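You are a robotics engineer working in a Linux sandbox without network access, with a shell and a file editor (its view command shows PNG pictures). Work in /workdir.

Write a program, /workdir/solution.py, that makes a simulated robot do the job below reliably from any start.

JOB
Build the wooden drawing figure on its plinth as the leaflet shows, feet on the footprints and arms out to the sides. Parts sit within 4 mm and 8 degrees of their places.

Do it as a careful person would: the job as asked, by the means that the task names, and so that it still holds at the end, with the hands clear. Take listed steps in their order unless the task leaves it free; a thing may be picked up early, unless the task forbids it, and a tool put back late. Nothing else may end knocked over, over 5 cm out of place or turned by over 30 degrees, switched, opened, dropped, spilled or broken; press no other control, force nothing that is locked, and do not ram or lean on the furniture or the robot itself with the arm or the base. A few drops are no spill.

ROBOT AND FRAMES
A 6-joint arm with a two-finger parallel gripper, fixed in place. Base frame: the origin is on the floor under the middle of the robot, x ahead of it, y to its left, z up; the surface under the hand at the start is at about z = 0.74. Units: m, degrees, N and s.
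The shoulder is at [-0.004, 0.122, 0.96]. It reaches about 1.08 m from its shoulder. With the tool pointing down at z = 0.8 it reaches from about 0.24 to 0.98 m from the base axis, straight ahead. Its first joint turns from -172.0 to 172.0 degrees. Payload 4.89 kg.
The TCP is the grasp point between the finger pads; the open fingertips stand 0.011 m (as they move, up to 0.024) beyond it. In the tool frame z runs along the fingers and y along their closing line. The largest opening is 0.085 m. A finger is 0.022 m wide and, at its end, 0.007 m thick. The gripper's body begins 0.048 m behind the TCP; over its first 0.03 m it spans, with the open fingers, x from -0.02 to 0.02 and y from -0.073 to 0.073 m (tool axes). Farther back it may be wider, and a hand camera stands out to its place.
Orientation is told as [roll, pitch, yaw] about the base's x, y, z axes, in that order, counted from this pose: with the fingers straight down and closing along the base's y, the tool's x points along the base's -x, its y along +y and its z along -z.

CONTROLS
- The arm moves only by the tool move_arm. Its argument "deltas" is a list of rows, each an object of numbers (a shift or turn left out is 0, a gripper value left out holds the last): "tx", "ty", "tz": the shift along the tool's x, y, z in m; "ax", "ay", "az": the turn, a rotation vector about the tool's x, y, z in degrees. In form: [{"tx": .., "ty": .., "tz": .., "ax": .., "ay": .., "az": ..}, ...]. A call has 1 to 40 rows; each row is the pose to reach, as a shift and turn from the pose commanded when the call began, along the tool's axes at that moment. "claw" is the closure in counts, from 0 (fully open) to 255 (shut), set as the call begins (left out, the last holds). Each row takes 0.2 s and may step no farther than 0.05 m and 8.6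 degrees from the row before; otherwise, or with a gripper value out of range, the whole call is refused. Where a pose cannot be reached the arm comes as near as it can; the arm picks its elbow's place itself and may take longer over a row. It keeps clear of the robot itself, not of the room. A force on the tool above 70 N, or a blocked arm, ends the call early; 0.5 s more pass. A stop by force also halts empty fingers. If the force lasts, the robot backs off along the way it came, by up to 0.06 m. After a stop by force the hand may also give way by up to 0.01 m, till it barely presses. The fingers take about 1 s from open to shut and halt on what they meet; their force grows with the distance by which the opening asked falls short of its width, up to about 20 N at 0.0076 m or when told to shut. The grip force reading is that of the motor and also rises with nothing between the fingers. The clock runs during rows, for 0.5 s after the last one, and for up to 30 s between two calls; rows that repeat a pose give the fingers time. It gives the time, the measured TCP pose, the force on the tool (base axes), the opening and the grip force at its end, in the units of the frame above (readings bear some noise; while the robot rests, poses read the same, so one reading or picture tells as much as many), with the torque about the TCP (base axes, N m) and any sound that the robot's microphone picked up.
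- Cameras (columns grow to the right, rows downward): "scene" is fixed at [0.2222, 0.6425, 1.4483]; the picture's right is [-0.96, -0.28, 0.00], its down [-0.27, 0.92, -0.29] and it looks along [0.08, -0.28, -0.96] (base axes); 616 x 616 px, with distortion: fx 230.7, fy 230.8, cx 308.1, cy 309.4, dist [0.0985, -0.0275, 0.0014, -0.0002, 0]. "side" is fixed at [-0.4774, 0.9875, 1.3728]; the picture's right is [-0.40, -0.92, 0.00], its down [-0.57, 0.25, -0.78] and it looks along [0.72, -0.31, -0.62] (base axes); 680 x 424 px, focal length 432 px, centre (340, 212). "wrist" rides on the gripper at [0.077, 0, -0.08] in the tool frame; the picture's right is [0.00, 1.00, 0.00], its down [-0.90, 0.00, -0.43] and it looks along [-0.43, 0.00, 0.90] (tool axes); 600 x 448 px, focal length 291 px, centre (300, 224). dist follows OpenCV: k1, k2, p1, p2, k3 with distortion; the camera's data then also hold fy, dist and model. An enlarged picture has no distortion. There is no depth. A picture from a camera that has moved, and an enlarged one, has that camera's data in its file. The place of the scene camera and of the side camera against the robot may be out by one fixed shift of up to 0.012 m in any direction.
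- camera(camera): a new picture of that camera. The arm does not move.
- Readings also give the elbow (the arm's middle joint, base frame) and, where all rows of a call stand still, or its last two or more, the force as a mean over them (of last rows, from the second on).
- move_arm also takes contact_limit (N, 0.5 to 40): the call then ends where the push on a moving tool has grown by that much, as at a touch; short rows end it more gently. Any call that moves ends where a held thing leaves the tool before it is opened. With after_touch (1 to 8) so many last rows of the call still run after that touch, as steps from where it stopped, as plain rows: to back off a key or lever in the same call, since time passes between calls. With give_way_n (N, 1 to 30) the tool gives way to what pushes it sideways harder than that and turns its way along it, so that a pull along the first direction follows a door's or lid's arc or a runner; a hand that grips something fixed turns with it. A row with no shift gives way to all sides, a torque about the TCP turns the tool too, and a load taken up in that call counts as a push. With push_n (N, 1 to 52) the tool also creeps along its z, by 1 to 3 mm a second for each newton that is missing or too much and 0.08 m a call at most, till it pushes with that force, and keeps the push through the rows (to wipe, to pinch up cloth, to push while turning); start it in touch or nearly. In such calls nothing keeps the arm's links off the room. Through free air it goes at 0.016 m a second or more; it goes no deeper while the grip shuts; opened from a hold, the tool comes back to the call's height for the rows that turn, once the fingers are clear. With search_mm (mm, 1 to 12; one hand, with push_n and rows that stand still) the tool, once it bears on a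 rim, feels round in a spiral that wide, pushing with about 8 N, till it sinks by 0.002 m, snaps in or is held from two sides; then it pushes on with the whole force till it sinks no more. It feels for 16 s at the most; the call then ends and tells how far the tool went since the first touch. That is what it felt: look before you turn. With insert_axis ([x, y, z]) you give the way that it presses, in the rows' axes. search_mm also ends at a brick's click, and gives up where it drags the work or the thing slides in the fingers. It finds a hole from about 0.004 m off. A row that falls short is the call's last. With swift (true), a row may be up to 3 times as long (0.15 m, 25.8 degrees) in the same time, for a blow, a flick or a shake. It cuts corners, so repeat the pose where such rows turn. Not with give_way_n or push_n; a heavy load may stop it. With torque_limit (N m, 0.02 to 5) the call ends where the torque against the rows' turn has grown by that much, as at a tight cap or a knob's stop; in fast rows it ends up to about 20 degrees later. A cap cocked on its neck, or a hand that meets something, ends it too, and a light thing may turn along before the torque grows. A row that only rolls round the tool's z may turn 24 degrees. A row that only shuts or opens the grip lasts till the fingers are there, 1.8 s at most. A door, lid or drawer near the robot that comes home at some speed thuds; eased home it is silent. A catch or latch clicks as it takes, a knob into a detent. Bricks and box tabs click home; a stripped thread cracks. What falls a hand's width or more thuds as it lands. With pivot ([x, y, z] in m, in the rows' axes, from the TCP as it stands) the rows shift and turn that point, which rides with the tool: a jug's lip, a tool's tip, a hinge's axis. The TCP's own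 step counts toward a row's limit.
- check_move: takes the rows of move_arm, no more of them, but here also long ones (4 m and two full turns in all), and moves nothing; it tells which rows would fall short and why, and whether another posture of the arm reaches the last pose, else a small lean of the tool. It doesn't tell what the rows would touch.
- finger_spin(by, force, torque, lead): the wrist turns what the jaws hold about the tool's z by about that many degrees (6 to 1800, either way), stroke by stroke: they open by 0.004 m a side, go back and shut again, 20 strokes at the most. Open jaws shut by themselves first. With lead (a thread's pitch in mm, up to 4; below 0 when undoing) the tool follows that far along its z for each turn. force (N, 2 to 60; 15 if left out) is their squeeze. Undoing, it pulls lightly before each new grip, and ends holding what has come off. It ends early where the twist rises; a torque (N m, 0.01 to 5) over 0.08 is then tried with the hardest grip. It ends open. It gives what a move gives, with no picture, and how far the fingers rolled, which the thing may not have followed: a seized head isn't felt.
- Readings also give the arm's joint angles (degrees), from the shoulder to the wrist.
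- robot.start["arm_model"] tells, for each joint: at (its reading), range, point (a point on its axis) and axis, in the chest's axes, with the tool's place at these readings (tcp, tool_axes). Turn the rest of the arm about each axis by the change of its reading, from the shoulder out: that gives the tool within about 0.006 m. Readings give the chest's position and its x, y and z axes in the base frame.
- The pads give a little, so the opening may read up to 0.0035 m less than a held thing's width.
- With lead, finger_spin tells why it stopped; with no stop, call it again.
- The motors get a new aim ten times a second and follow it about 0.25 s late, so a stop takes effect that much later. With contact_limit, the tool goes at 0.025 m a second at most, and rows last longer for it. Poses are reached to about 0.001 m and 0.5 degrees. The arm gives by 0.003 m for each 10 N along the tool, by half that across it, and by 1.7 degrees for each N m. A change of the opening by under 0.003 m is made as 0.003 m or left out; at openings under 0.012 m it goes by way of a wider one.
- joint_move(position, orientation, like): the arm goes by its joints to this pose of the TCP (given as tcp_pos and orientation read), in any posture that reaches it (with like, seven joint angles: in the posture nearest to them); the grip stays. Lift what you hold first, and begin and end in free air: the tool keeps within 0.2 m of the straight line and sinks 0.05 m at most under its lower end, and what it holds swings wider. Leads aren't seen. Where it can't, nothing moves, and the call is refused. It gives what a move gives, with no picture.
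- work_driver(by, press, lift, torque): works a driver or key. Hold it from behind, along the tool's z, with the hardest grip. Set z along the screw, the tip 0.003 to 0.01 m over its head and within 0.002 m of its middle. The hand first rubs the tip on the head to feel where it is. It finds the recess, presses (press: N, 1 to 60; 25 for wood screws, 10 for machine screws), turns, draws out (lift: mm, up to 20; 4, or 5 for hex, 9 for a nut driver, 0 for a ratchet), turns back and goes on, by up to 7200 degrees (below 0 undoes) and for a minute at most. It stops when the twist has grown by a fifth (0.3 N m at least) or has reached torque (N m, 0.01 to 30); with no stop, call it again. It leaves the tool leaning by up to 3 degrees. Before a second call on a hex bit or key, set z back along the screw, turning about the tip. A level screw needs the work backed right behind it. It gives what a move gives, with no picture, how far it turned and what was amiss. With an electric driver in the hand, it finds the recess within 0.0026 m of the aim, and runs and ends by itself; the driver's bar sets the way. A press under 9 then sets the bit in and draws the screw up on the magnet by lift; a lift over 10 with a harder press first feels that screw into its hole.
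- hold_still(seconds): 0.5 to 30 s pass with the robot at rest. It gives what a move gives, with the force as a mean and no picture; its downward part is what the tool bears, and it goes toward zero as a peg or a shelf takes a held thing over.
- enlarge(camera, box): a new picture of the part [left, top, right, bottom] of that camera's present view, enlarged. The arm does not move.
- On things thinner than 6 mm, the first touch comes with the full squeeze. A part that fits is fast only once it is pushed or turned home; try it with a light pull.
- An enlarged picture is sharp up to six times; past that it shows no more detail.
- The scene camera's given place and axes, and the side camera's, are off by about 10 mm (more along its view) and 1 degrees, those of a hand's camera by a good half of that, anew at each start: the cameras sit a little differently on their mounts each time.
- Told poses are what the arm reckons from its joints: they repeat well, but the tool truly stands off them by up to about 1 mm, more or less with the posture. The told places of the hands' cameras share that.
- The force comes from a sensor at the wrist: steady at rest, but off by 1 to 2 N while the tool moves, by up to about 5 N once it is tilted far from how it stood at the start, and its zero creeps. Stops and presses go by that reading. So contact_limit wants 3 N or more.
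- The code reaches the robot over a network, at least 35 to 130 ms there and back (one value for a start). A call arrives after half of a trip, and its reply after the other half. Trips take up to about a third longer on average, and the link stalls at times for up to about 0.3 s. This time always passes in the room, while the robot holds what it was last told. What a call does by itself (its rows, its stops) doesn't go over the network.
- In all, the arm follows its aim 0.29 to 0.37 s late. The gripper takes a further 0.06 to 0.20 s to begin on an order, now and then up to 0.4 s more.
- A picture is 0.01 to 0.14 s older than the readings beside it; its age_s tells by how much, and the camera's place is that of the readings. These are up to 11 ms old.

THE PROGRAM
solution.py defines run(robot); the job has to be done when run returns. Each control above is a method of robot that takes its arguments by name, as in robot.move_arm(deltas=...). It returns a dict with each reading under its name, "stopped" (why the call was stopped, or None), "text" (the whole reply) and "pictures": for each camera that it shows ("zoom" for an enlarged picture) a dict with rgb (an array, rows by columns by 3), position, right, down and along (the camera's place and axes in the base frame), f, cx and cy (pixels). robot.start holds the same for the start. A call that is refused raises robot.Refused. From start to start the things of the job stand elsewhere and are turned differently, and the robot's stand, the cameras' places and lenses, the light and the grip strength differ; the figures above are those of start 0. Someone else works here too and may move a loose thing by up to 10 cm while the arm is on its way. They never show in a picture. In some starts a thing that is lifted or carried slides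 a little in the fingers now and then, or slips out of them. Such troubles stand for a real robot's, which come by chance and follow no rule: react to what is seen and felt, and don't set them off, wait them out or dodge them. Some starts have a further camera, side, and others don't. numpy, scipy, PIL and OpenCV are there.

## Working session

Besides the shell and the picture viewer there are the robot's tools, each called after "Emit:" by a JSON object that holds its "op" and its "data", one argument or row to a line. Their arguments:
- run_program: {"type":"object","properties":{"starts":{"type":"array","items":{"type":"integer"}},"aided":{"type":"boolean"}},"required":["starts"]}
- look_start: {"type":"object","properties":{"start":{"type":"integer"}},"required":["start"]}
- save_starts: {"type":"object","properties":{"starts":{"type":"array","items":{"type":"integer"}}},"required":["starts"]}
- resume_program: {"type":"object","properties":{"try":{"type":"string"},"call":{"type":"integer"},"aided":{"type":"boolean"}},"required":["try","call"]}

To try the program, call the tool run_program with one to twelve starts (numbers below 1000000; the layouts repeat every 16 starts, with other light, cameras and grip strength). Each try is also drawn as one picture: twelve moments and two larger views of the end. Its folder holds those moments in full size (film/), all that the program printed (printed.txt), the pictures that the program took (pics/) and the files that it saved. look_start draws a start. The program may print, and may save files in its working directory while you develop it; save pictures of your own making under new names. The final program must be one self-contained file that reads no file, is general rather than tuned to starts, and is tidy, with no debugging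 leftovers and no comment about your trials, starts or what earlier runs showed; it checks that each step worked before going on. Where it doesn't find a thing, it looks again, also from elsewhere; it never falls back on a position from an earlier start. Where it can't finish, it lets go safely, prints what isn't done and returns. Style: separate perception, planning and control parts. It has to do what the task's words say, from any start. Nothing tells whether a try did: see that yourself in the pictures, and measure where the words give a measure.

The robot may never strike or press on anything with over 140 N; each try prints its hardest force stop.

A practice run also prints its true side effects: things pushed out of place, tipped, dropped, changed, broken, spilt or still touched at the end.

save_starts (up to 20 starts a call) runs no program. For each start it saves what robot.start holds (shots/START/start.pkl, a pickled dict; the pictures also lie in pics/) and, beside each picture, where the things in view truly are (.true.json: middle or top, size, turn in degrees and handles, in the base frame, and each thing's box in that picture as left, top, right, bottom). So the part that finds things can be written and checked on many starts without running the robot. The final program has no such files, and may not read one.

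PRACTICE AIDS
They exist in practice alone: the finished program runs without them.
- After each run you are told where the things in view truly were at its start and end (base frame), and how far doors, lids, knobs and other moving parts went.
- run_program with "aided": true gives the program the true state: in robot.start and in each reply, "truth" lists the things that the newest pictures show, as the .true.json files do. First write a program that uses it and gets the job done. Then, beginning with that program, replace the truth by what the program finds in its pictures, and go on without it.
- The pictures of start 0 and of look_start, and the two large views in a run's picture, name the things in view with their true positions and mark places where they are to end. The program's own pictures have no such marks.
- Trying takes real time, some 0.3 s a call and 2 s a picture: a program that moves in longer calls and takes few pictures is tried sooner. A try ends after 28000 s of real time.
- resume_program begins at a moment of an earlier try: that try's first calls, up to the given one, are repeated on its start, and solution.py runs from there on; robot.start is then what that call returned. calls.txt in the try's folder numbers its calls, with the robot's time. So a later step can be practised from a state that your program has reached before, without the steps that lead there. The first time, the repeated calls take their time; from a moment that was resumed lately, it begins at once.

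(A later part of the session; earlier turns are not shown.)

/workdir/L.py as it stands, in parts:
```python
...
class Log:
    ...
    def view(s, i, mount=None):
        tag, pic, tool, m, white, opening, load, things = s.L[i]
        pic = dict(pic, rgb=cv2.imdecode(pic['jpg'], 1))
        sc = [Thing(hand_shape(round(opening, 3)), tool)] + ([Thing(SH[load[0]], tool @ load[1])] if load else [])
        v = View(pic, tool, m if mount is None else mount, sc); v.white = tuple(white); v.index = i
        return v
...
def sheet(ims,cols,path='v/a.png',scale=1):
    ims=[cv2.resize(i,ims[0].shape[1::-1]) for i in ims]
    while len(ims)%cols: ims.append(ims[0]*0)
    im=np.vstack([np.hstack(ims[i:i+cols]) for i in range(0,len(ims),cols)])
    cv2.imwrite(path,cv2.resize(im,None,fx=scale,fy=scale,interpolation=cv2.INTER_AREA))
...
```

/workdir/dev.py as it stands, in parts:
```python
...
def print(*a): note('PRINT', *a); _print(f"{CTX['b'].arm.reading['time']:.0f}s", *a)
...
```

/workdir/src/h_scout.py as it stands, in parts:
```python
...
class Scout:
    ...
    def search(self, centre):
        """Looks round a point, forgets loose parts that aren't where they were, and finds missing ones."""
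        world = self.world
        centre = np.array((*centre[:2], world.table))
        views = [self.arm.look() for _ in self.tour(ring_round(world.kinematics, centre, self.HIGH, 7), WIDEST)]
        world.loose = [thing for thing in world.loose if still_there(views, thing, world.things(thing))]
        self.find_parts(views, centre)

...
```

```bash
cd /workdir; awk -F'[][|]' '$2>680 && $2<1000' runs/031_start154/notes.txt | cut -c1-190; ls runs/031_start154/film
```

```text
[681|169]   locate [165, 166, 168] head [ 0.   -0.01  0.04] [-0.  0.  0.] 0.91 0.97
[686|169]   grip True 0.0289 0.0293 F [-0.3  -0.2  -0.21]
[699|171]   fig [169, 170] chest state [ 0.12  0.14 -0.4 ] off [-0.15  0.55  0.51] rv [ 0.07 -0.27  0.52] 0.85 914
[701|172]   held 171 [ 0.04  0.26 -0.01] rv [-0.04 -0.01 -0.  ] 0.67 95
[705|172]   INSERT err [ 0.08  0.18 -0.16] dF tool [ 0.05  0.01 -0.55]
[705|172]   release F [-0.16 -0.24 -0.32]
[713|174]   fig [172, 173] chest state [ 0.23 -0.16 -0.16] off [0.13 0.6  0.75] rv [ 0.13 -0.24  0.5 ] 0.93 258
[713|174]   fig [172, 173] head state [ 0.08 -0.01 -0.24] off [-0.09  0.5   0.51] rv [-0.32 -0.51 -0.01] 0.94 226
[713|174] ===== right upper arm [0.1  0.48 0.75] cost 0.40 lean 0 -> 0 w 0.016100000000000003 to [0.18 0.74 0.99]
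[720|176]   locate [174, 175] upper arm [-0.11  0.26 -0.14] [ 0.04 -0.34  0.06] 0.97 0.98
[723|178]   locate [174, 175, 177] upper arm [-0.05 -0.    0.03] [ 0.   -0.01 -0.05] 0.97 0.99
[729|178]   grip True 0.0156 0.0161 F [-0.11 -0.26 -0.31]
[749|180]   fig [178, 179] chest state [-0.29  0.42  0.31] off [-0.38  0.68  1.22] rv [-0.07 -0.21  0.52] 0.79 306
[749|180]   fig [178, 179] head state [0. 0. 0.] off [-0.62  0.76  1.22] rv [-0.52 -0.48  0.01] 0.0 0
[753|181]   held 180 [ 0.05 -0.06 -0.17] rv [ 0.48 -0.28 -0.11] 0.92 146
[757|181]   INSERT err [-0.23  0.16 -0.28] dF tool [-0.05  0.1  -0.61]
[757|181]   release F [-0.3  -0.13  0.25]
[766|183]   fig [181, 182] chest state [-0.4   0.02  0.87] off [-0.68  0.42  1.78] rv [-0.75 -4.3   3.39] 0.82 172
[766|183]   fig [181, 182] head state [0. 0. 0.] off [-5.7   1.14  1.58] rv [-1.18 -4.58  2.87] 0.0 0
[766|183]   fig [181, 182] right upper arm state [-0.29 -0.19  0.48] off [ 3.4   1.66 -0.54] rv [ 5.34 11.95  0.66] 0.82 453
[766|183] ===== left upper arm [0.13 0.55 0.75] cost 0.97 lean 0 -> 4 w 0.016100000000000003 to [0.23 0.69 0.99]
[774|185]   locate [183, 184] upper arm [-0.32 -0.44  0.41] [-0.03 -0.18  0.07] 0.96 0.94
[778|187]   locate [183, 184, 186] upper arm [-0.06  0.04  0.05] [-0.   -0.   -0.02] 0.87 0.82
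[783|187]   grip True 0.0156 0.0161 F [-0.24 -0.33 -0.45]
[791|187]   STOP stopped in row 24: the held thing left the tool; the command ['heard: thud'] 0.0 [162.8 606.7 989.5] [-0.3 -0.5 -0.6]
[791|187] PRINT Trouble: the upper arm slipped out of the fingers.
[791|187] REVIEW [0.16 0.61 0.99]
[814|192]   fig [189, 190, 191] chest state [ 0.64 -0.32  0.36] off [-0.    0.64  1.27] rv [-0.48 -5.82  3.34] 0.88 619
[814|192]   fig [189, 190, 191] head state [-0.02  0.13 -0.6 ] off [-6.87  1.08  0.32] rv [-0.69 -6.25  2.8 ] 0.89 329
[814|192]   fig [189, 190, 191] right upper arm state [0.25 0.56 1.06] off [ 3.78  0.7  -1.51] rv [ 3.91 11.78  1.28] 0.75 601
[814|192]   fig [189, 190, 191] left upper arm state [0. 0. 0.] off [-4.03  2.95  4.71] rv [-0.31 -5.83 -0.05] 0.06 612
[827|195]   fig [192, 193, 194] chest state [-0.17 -0.21  0.71] off [0.03 0.37 1.62] rv [-0.65 -5.93  3.4 ] 0.83 789
[827|195]   fig [192, 193, 194] head state [ 0.02  0.11 -0.76] off [-6.94  1.    0.49] rv [-0.55 -6.39  2.85] 0.87 334
[827|195]   fig [192, 193, 194] right upper arm state [0.2  0.46 1.42] off [ 3.76  1.01 -0.87] rv [ 3.96 12.09  1.25] 0.71 596
[827|195] search [0.2  0.71 0.74]
[864|205] ident [202, 203, 204] [0.11 0.68] upper arm~:0.80
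[864|205] found ['upper arm~']
[864|205] found []
[864|205] ===== stage upper arm [0.11 0.68 0.75] cost 10.02 lean 38 -> 50 w 0.0692 to [0.04 0.74 0.75]
[871|207]   locate [205, 206] upper arm [-0.43 -0.   -0.09] [ 0.47 -0.1  -0.17] 0.9 0.98
[876|208]   locate [205, 206, 207] upper arm [ 0.07  0.04 -0.06] [-0.19  0.07  0.04] 0.84 0.75
[881|208]   grip True 0.0697 0.0692 F [-3.42 -0.8  -2.22]
[892|209]   held 208 [-0.17 -0.13  0.02] rv [0.5  0.   0.04] 0.93 202
[899|209]   release F [-3.94 -0.99 -2.06]
[903|209] ===== left upper arm [0.03 0.76 0.75] cost 0.84 lean 0 -> 5 w 0.016100000000000003 to [0.23 0.7  1.  ]
[916|211]   locate [209, 210] upper arm [ 2.26 12.62 -0.55] [-0.02  0.01 15.61] 0.18 0.19
[916|211] PRINT Trouble: the upper arm is not where it was.
[916|211] REVIEW [0.02 0.7  0.81]
[940|216]   fig [213, 214, 215] chest state [0.13 0.13 0.3 ] off [0.02 0.55 1.21] rv [-0.57 -5.88  3.39] 0.88 621
[940|216]   fig [213, 214, 215] head state [ 0.04  0.11 -0.52] off [-6.88  1.12  0.34] rv [-0.47 -6.3   2.83] 0.88 330
[940|216]   fig [213, 214, 215] right upper arm state [0.25 0.76 1.15] off [ 3.9   0.62 -1.51] rv [ 3.94 11.94  1.37] 0.75 600
[940|216]   fig [213, 214, 215] left upper arm state [0. 0. 0.] off [-4.05  2.95  4.69] rv [-0.4  -5.9  -0.01] 0.05 595
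[954|219]   fig [216, 217, 218] chest state [ 0.09 -0.24  0.34] off [0.25 0.45 1.25] rv [-0.72 -5.9   3.41] 0.86 794
[954|219]   fig [216, 217, 218] head state [ 0.05  0.19 -0.71] off [-6.72  1.24  0.18] rv [-0.52 -6.35  2.85] 0.86 334
[954|219]   fig [216, 217, 218] right upper arm state [0.1  0.54 1.46] off [ 3.64  0.9  -1.17] rv [ 4.15 12.3   1.14] 0.73 596
[954|219] search [0.2  0.71 0.74]
[991|229] ident [226, 227, 228] [0.01 0.74] upper arm~:0.78
[991|229] found ['upper arm~']
[991|229] found []
[991|229] ===== stage upper arm [0.01 0.74 0.75] cost 10.39 lean 52 -> 36 w 0.0692 to [0.01 0.79 0.75]
00_0s.png
01_40s.png
02_93s.png
03_174s.png
04_251s.png
05_351s.png
06_485s.png
07_674s.png
08_927s.png
09_1088s.png
10_1276s.png
11_1465s.png
```

```bash
cd /workdir && cat > q.py <<'E'
from L import *
g=Log('031_start154')
ims=[g.view(i).rgb[:,:,::-1] for i in (303,304,305,242,278,280)]
sheet(ims,3)
E
python3 q.py
```

```text
(no output)
```

View /workdir/v/a.png

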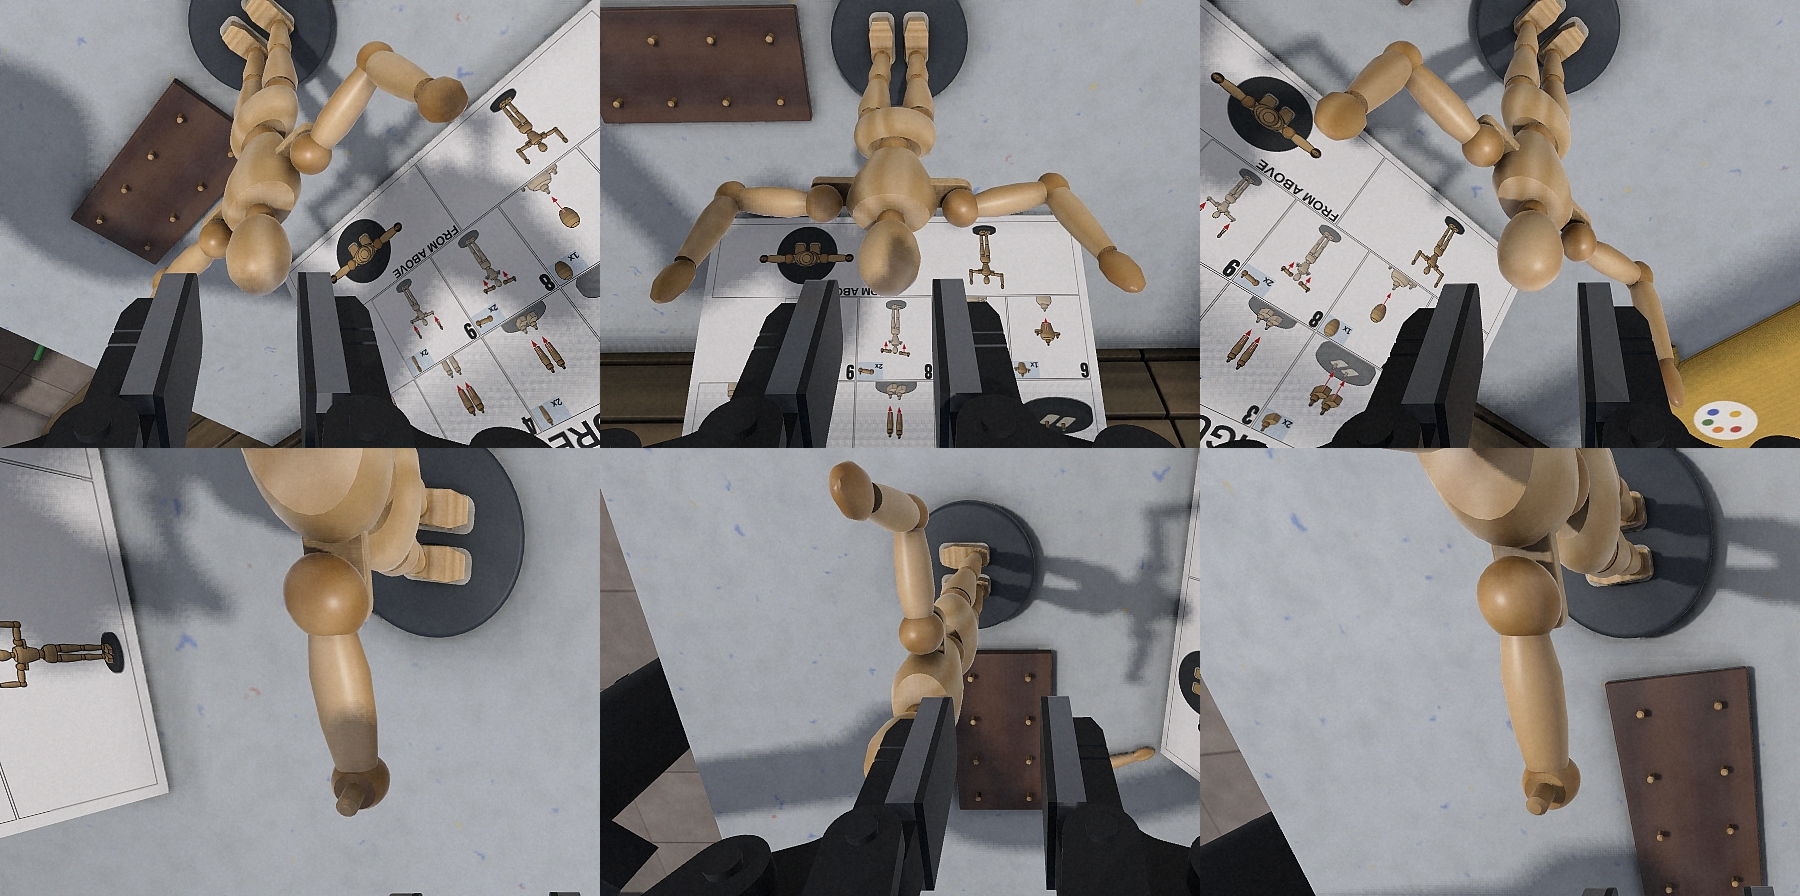

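```bash
cd /workdir && cat > fin.py <<'E'
import glob,re,sys,numpy as np
from scipy.spatial.transform import Rotation as R
np.set_printoptions(precision=1,suppress=True,linewidth=200)
for f in sorted(glob.glob(f'runs/{sys.argv[1]}/notes.txt')):
    last={}
    for l in open(f):
        m=re.match(r'\[.*?\]\s+fig \[.*?\] (.*) state \[.*?\] off \[(.*?)\] rv \[(.*?)\] (\S+) (\d+)',l)
        if m: last[m[1]]=(np.array(m[2].split(),float),np.array(m[3].split(),float),float(m[4]))
    if 'left forearm' not in last: continue
    s=f.split('/')[1].ljust(13)+' chest '+str(last['chest'][1])
    for side,sg in (('right',-1),('left',1)):
        Y=R.from_rotvec([0,0,np.pi if sg<0 else 0])
        c=R.from_rotvec(last['chest'][1],degrees=True); u=Y*R.from_rotvec(last[side+' upper arm'][1],degrees=True); fo=R.from_rotvec(last[side+' forearm'][1],degrees=True)
        ru=((c*Y).inv()*u).as_rotvec(degrees=True); rf=((u*Y).inv()*fo).as_rotvec(degrees=True)
        s+=f' | U {ru} |{np.linalg.norm(ru):.1f}| F {rf}'
    print(s)
E
python3 fin.py '0[23]*'
```

```text
020_start96   chest [0.1 0.2 0.3] | U [-0.5  6.4 -0.5] |6.4| F [-0.1 -0.2 -2.3] | U [0.5 5.8 0.1] |5.8| F [-0.1  0.7  4.2]
021_start112  chest [ 0.2  0.  -0.2] | U [0.2 6.1 0.7] |6.1| F [ 0.4 -0.5 -3.8] | U [-0.4  6.   1. ] |6.1| F [0.3 0.4 0.8]
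021_start118  chest [ 0.2 -0.2 -0.5] | U [-2.8  6.1 -1.2] |6.8| F [-2.  -0.3 -2.2] | U [0.5 6.7 1.3] |6.8| F [-0.2 -0.1  2.4]
021_start122  chest [ 0.4 -0.2 -0.3] | U [-1.4  5.7  0.1] |5.9| F [-1.1 -0.4 -3.7] | U [-0.1  7.   2.1] |7.3| F [ 0.4 -0.2  3.3]
021_start124  chest [ 0.1 -0.2 -0.4] | U [-2.  6.  0.] |6.3| F [-2.3 -0.4 -3.5] | U [1.6 5.4 0.4] |5.7| F [ 0.5 -0.4 -0.1]
022_start113  chest [ 0.  -0.8 -1.7] | U [-1.9  4.8  1.5] |5.4| F [-1.3 -1.1 -3.6] | U [-1.5  6.7  1.3] |7.0| F [1.9 0.4 2.6]
022_start116  chest [ 0.3 -0.3 -0.8] | U [-0.2  5.9  2. ] |6.2| F [-0.3 -0.3 -3.6] | U [-0.2  6.7  3.7] |7.6| F [ 1.   0.1 -0.2]
022_start140  chest [ 0.3 -0.2  0.1] | U [-1.8  4.9 -0.2] |5.3| F [-2.4 -1.  -3.4] | U [0.4 6.5 1.5] |6.6| F [ 0.1 -0.1  4.2]
023_start114  chest [ 0.2  0.  -0.2] | U [-1.3  5.8 -0.9] |6.0| F [-0.8 -0.6 -1. ] | U [0.4 6.2 1.2] |6.3| F [-0.   0.3  4.1]
023_start117  chest [0.1 0.3 0.1] | U [-0.8  6.6 -1.2] |6.7| F [-0.2  0.  -1.6] | U [ 0.5  5.3 -0.6] |5.3| F [-0.1  0.5  3.8]
023_start119  chest [ 0.2  0.  -0.2] | U [-0.5  5.7 -0.8] |5.7| F [ 0.  -0.6 -1.7] | U [-0.2  6.1  0. ] |6.1| F [0.2 0.1 4.3]
023_start120  chest [-0.  -0.2 -0.7] | U [-2.1  5.6  0.3] |6.0| F [-1.7 -0.7 -4.6] | U [1.  5.5 1.4] |5.8| F [-0.3  0.8  4.1]
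023_start121  chest [-0.2 -0.  -0.6] | U [-0.2  6.5  4.1] |7.7| F [-0.2 -0.1 -9. ] | U [-0.2  6.8  0.8] |6.8| F [0.1 0.1 3.5]
024_start120  chest [ 0.1  0.2 -0.6] | U [ -6.1   2.8 117.4] |117.5| F [  -0.     0.  -116.9] | U [-1.6  5.2 -7.5] |9.3| F [ 1.5  0.7 13.8]
025_start120  chest [-0.1  0.   2. ] | U [-1.7  5.9 -0. ] |6.1| F [-1.1 -0.5 -5. ] | U [ 0.1  4.8 -3.2] |5.8| F [0.2 2.6 3.2]
026_start123  chest [ 0.1 -0.3 -1.3] | U [-0.8  5.3  2.5] |5.9| F [-0.7 -0.8 -3.6] | U [-2.2  7.2  1.3] |7.6| F [ 2.4 -0.5  5.9]
026_start125  chest [-0.  -0.1 -0.6] | U [-2.1  6.1 -2.3] |6.8| F [-1.2 -0.1  1.6] | U [1.2 5.7 2.9] |6.5| F [0.1 0.6 4. ]
026_start126  chest [ 0.2  0.  -0. ] | U [-1.4  6.4 -0.8] |6.6| F [-1.1 -0.1 -3.9] | U [0.3 6.5 0.2] |6.5| F [-0.2 -0.3  2.1]
026_start127  chest [ 0.2 -0.3 -1.6] | U [-0.7  5.4  1. ] |5.6| F [-0.5 -0.7 -4.6] | U [0.7 6.8 2.4] |7.2| F [0.1 0.2 1.2]
026_start134  chest [ 0.1 -0.2 -0.4] | U [-1.   5.8 -0.2] |5.9| F [-0.6 -0.4 -2.5] | U [0.3 5.9 0.3] |5.9| F [-0.3  0.3  4.5]
027_start128  chest [ 0.2  0.1 -0. ] | U [-0.7  6.1  0.2] |6.2| F [-0.6 -0.1 -4.6] | U [0.1 6.2 0.1] |6.2| F [0.4 0.2 2.9]
027_start129  chest [ 0.3 -0.1 -0.4] | U [-0.2  6.1  0.1] |6.1| F [ 0.  -0.4 -4. ] | U [0.2 6.2 1.1] |6.3| F [ 0.  -0.3  2.4]
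027_start130  chest [ 0.1  0.1 -0.5] | U [-0.9  6.  -0.7] |6.1| F [-0.5 -0.4 -1.8] | U [0.4 6.3 1.3] |6.5| F [0.3 0.  0.5]
027_start131  chest [ 0.2 -0.1  0.2] | U [-0.9  6.1 -1.9] |6.5| F [-0.5 -0.4 -1.7] | U [0.8 6.4 0.6] |6.5| F [-0.6  0.   0.9]
031_start132  chest [ 0.2  0.  -0.3] | U [-0.3  6.3  0.7] |6.4| F [-0.2 -0.4 -4.4] | U [0.8 6.3 2.2] |6.8| F [-0.3 -0.3  2.3]
031_start133  chest [ 0.  -0.2 -0.9] | U [-1.5  5.6  0.3] |5.8| F [-1.  -0.5 -3.4] | U [-0.6  6.8  2.2] |7.2| F [ 1.1  0.  -0.2]
031_start150  chest [0.2 0.2 0.2] | U [-1.3  6.3 -1.7] |6.7| F [-0.9  0.2  0.3] | U [0.1 6.3 0.4] |6.3| F [0.1 0.2 4.1]
031_start154  chest [ 0.2  0.1 -1.7] | U [1.7 8.2 8.1] |11.6| F [-0.  -7.2 -4.4] | U [-0.7  5.9  1.7] |6.2| F [1.  0.3 2.7]
031_start156  chest [-0.  -0.4 -0.7] | U [ 0.2  6.4 -1.3] |6.6| F [ 0.5  0.5 -3.7] | U [0.5 6.7 1. ] |6.8| F [-0.1  0.1  5.8]
```

```bash
cd /workdir && python3 - <<'E'
import glob,re,numpy as np
np.set_printoptions(precision=1,suppress=True,linewidth=200)
for f in sorted(glob.glob('runs/0[23]*/notes.txt')):
    L=open(f).read().split('\n'); s=f.split('/')[1].ljust(13)
    P=r'\[.*?\]\s+fig \[.*?\] (.*) state \[(.*?)\] off \[(.*?)\] rv \[(.*?)\] (\S+) (\d+)'
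    last={}
    for l in L:
        m=re.match(P,l)
        if m: last[m[1]]=m
    if 'left forearm' not in last: continue
    cur=None;ch=None
    out={}
    for l in L:
        if '=====' in l: cur=l.split('===== ')[1].split(' [')[0]
        m=re.match(P,l)
        if m and m[1]=='chest': ch=m
        if 'INSERT' in l and 'upper' in cur: out[cur]=(float(ch[3].split()[2]), float(re.search(r'err \[(.*?)\]',l)[1].split()[2]), float(re.search(r'tool \[(.*?)\]',l)[1].split()[2]))
    for k,v in out.items(): s+=f' | chest z {v[0]:5.2f} err {v[1]:5.2f} dF {v[2]:5.2f} -> z {float(last[k][2].split()[2]):5.2f} sup {last[k][5]}'
    print(s, 'chest z', last['chest'][3].split()[2])
E
```

```text
020_start96   | chest z  0.16 err  0.44 dF -0.33 -> z -0.03 sup 0.84 | chest z -0.27 err  0.17 dF -0.50 -> z  0.02 sup 0.77 chest z -0.11
021_start112  | chest z  0.35 err -0.42 dF -0.65 -> z  0.03 sup 0.86 | chest z -0.14 err -0.01 dF -0.58 -> z  0.07 sup 0.89 chest z -0.03
021_start118  | chest z -0.73 err -0.01 dF -0.49 -> z -0.06 sup 0.63 | chest z  0.22 err  0.12 dF  0.28 -> z -0.05 sup 0.69 chest z -0.68
021_start122  | chest z -0.27 err  0.57 dF -0.38 -> z -0.07 sup 0.7 | chest z  0.10 err  0.05 dF  0.07 -> z  0.13 sup 0.71 chest z 0.02
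021_start124  | chest z -0.08 err  0.52 dF -0.36 -> z -0.27 sup 0.64 | chest z  0.73 err -0.44 dF  0.09 -> z  0.00 sup 0.75 chest z -0.68
022_start113  | chest z -0.03 err  0.29 dF -0.35 -> z -0.34 sup 0.58 | chest z -0.03 err -0.29 dF -0.55 -> z  0.15 sup 0.81 chest z -0.79
022_start116  | chest z -0.39 err  0.39 dF -0.51 -> z -0.11 sup 0.79 | chest z -0.12 err  0.01 dF -0.17 -> z  0.05 sup 0.74 chest z -0.04
022_start140  | chest z  0.07 err -0.09 dF -0.08 -> z -0.12 sup 0.69 | chest z -0.24 err -0.10 dF -0.50 -> z  0.03 sup 0.7 chest z 0.03
023_start114  | chest z  0.43 err  0.13 dF -0.50 -> z -0.12 sup 0.74 | chest z  0.71 err -0.23 dF -0.85 -> z -0.25 sup 0.72 chest z 0.46
023_start117  | chest z  0.37 err  0.06 dF -0.66 -> z  0.00 sup 0.73 | chest z  0.83 err  0.07 dF -0.55 -> z -0.09 sup 0.82 chest z 0.57
023_start119  | chest z  0.58 err -0.16 dF -0.55 -> z -0.34 sup 0.72 | chest z  1.46 err  0.11 dF -0.71 -> z -0.21 sup 0.69 chest z 0.2
023_start120  | chest z  0.56 err -0.11 dF -0.57 -> z  0.17 sup 0.86 | chest z  1.10 err -0.14 dF  0.25 -> z -0.07 sup 0.59 chest z -0.27
023_start121  | chest z  0.90 err  0.44 dF -0.51 -> z -0.17 sup 0.65 | chest z  1.26 err -0.01 dF -0.38 -> z  0.00 sup 0.64 chest z 0.19
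024_start120  | chest z  0.10 err -0.07 dF -0.73 -> z  0.00 sup 0.0 | chest z  1.10 err  0.14 dF  0.19 -> z  0.00 sup 0.01 chest z 1.23
025_start120  | chest z  0.56 err  0.14 dF -0.53 -> z  0.14 sup 0.81 | chest z  0.79 err  0.33 dF -0.18 -> z -0.23 sup 0.63 chest z -0.36
026_start123  | chest z  0.69 err  0.14 dF -0.27 -> z -0.13 sup 0.67 | chest z  0.33 err  0.10 dF -0.15 -> z  0.10 sup 0.71 chest z 0.28
026_start125  | chest z  0.70 err  0.41 dF  0.16 -> z -0.13 sup 0.68 | chest z  1.26 err  0.03 dF -0.51 -> z  0.06 sup 0.78 chest z 0.65
026_start126  | chest z -0.16 err  0.07 dF -0.84 -> z  0.09 sup 0.81 | chest z  0.58 err  0.20 dF -0.88 -> z  0.07 sup 0.86 chest z 0.37
026_start127  | chest z  0.26 err -0.26 dF -1.25 -> z -0.19 sup 0.69 | chest z  0.18 err -0.24 dF -0.57 -> z  0.00 sup 0.58 chest z 0.54
026_start134  | chest z  0.07 err  0.03 dF -0.69 -> z -0.19 sup 0.78 | chest z  0.71 err  0.42 dF -0.14 -> z  0.14 sup 0.76 chest z 0.18
027_start128  | chest z  0.33 err -0.27 dF -0.11 -> z -0.03 sup 0.71 | chest z  1.00 err  0.20 dF -0.31 -> z -0.08 sup 0.76 chest z 0.5
027_start129  | chest z  0.81 err -0.08 dF -1.01 -> z -0.18 sup 0.78 | chest z  0.63 err -0.26 dF -0.41 -> z -0.02 sup 0.79 chest z 0.66
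027_start130  | chest z  0.78 err -0.04 dF -0.57 -> z -0.01 sup 0.77 | chest z  0.72 err -0.43 dF -0.34 -> z  0.09 sup 0.76 chest z 0.29
027_start131  | chest z -0.03 err -0.12 dF -0.48 -> z -0.07 sup 0.88 | chest z  0.15 err -0.14 dF -0.72 -> z  0.06 sup 0.86 chest z 0.59
031_start132  | chest z  0.82 err -0.13 dF  0.47 -> z -0.12 sup 0.68 | chest z  1.52 err  0.33 dF -0.98 -> z  0.05 sup 0.67 chest z 0.82
031_start133  | chest z  0.60 err  0.18 dF -0.48 -> z -0.18 sup 0.75 | chest z  1.87 err  0.31 dF  0.37 -> z -0.03 sup 0.65 chest z 0.23
031_start150  | chest z  0.92 err  0.18 dF -0.62 -> z  0.09 sup 0.74 | chest z  1.37 err  0.49 dF -0.28 -> z  0.08 sup 0.81 chest z 1.04
031_start154  | chest z  1.22 err -0.28 dF -0.61 -> z  0.72 sup 0.75 | chest z  0.39 err  0.24 dF -0.42 -> z -0.11 sup 0.83 chest z 0.41
031_start156  | chest z  0.73 err -0.16 dF  0.31 -> z -0.09 sup 0.72 | chest z  0.42 err -0.06 dF -0.83 -> z  0.17 sup 0.73 chest z 0.08
```

```bash
cd /workdir && grep -n "def fit_figure" -A48 src/c_vision.py src/d_survey.py | cut -d- -f3- | head -80; grep -n "move_arm" runs/031_start154/calls.txt | awk '$2>745 && $2<770'; grep -n "INSERT\|STOP" runs/031_start156/notes.txt | tail -8 | cut -c1-200; awk -F'[][|]' '$2>735 && $2<800' runs/031_start156/notes.txt | cut -c1-190
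```

```text
src/d_survey.py:342:def fit_figure(views, steps, others):
    """Fits parts of the figure, each riding on the one that bears it, and moves their things to the poses found."""
    bodies = {}
    for step in steps:
        parent, spin = bodies.get(step.parents[0]) if step.pegs else None, 0.05 * (step.shape.symmetry > 0)
        if step.pegs:
            error = step.socket - step.thing.pose[:3, 3]
            step.thing.pose = shifted(step.thing.pose, error if parent else error * Z)
        shift = (0.5, 0.5, 0.4) if parent else (1.5, 1.5, 0.8)
        bodies[step] = Body(step.thing, np.r_[np.array(shift) * MM, step.play, step.play, spin], parent=parent)
    Fitter(views, list(bodies.values()), [thing for thing in others if all(thing is not s.thing for s in steps)]).run()
    for step, body in bodies.items():
        if body.length < 0.02 or not body.seen:
            body.state = np.zeros(6)
        step.thing.pose = body.pose
    return bodies


400:400 745.2 s move_arm
402:402 749.0 s move_arm
404:404 752.6 s move_arm
406:406 756.8 s move_arm
407:407 758.6 s move_arm
408:408 760.9 s move_arm
409:409 762.9 s move_arm
411:411 765.5 s move_arm
137:[689|173]   INSERT err [-0.11  0.23 -0.06] dF tool [ 0.09  0.41 -0.83]
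156:[748|184]   INSERT err [-0.08  0.52 -0.46] dF tool [ 0.65 -0.24 -0.4 ]
158:[750|184]   STOP None ['heard: thud'] 0.0213 [ 179.   872.6 1071.9] [ 1.44 -0.92  0.54]
195:[897|215]   STOP stopped in row 13: the force on the tool changed by as much  [] 0.0151 [ 54.3 809.8 766. ] [-0.1 -1.6  1.9]
206:[947|222]   INSERT err [-0.3   0.53  0.07] dF tool [ 0.74  0.38 -0.04]
223:[1012|231]   STOP stopped in row 12: the force on the tool changed by as much  [] 0.0151 [ 50.3 806.6 766.4] [-1.  -0.2  0.7]
230:[1055|236]   STOP stopped in row 10: the force on the tool changed by as much  [] 0.0143 [ 68.6 816.7 768. ] [ 3.6 -1.5  2.3]
242:[1101|243]   INSERT err [ 0.37  0.21 -0.39] dF tool [-0.83  0.1  -1.48]
[742|183]   fig [181, 182] chest state [0. 0. 0.] off [-0.05 -0.12  0.08] rv [-0.51 -1.1  -0.66] 0.24 101
[742|183]   fig [181, 182] head state [0. 0. 0.] off [-1.33  0.48  0.07] rv [-0.05 -2.34 -0.65] 0.28 40
[742|183]   fig [181, 182] right upper arm state [ 0.51 -1.1   0.45] off [-0.38 -0.21 -0.17] rv [-5.58  1.28  0.8 ] 0.48 382
[742|183]   fig [181, 182] left upper arm state [0. 0. 0.] off [-0.77 -0.19  0.77] rv [-1.4   5.65  0.11] 0.0 0
[744|184]   held 183 [-0.06  0.02 -0.08] rv [0.05 0.03 0.87] 0.77 29
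[748|184]   INSERT err [-0.08  0.52 -0.46] dF tool [ 0.65 -0.24 -0.4 ]
[748|184]   release F [ 1.21 -0.56  0.96]
[750|184]   STOP None ['heard: thud'] 0.0213 [ 179.   872.6 1071.9] [ 1.44 -0.92  0.54]
[757|186]   fig [184, 185] chest state [-1.05 -0.43  0.04] off [-0.49 -1.16  0.12] rv [-0.87  0.62 -1.41] 0.87 86
[757|186]   fig [184, 185] head state [0. 0. 0.] off [ 0.24 -0.16  0.11] rv [-0.42 -0.62 -1.4 ] 1.0 14
[757|186]   fig [184, 185] right upper arm state [-0.04  0.18 -0.06] off [ 0.23 -0.39  0.44] rv [-1.17  0.46 -0.4 ] 0.57 303
[757|186]   fig [184, 185] left upper arm state [0. 0. 0.] off [-0.1  -1.5  -0.26] rv [-1.7   7.38 -0.65] 0.0 0
[757|186]   fig [184, 185] right forearm state [0. 0. 0.] off [-0.35  0.43  0.03] rv [ 1.18 -0.45 -1.2 ] 0.11 220
[757|186] PRINT Trouble: the right forearm may not sit on its peg.
[757|186] REVIEW [0.2  0.8  1.09]
[778|191]   fig [188, 189, 190] chest state [ 1.61  0.45 -0.09] off [ 0.33  0.29 -0.01] rv [-0.14 -0.29 -0.73] 0.78 650
[778|191]   fig [188, 189, 190] head state [ 0.13 -0.02 -0.15] off [ 0.1   0.54 -0.16] rv [ 0.35 -0.19 -0.71] 0.77 334
[778|191]   fig [188, 189, 190] right upper arm state [0.46 0.38 0.02] off [-0.19 -1.43 -0.16] rv [-2.96  5.59 -0.6 ] 0.77 479
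[778|191]   fig [188, 189, 190] left upper arm state [-0.17  0.1   0.09] off [-0.05 -0.13  0.26] rv [1.52 5.33 0.12] 0.7 606
[778|191]   fig [188, 189, 190] right forearm state [0. 0. 0.] off [-1.08  1.3  -5.21] rv [ 3.   -5.57 -1.4 ] 0.11 464
[789|194]   fig [191, 192, 193] chest state [-0.14 -0.05  0.49] off [0.27 0.16 0.58] rv [-0.06 -0.27 -0.67] 0.78 651
[789|194]   fig [191, 192, 193] head state [ 0.08  0.15 -0.35] off [-0.09  0.39  0.22] rv [ 0.22  0.21 -0.66] 0.83 336
[789|194]   fig [191, 192, 193] right upper arm state [0.42 0.22 0.04] off [-0.24 -1.08  0.45] rv [-1.81  5.48 -0.57] 0.71 604
[789|194]   fig [191, 192, 193] left upper arm state [-0.09  0.38  0.27] off [-0.24 -0.02  1.02] rv [ 1.47  5.76 -0.1 ] 0.75 607
[789|194] search [0.24 0.82 0.74]
```

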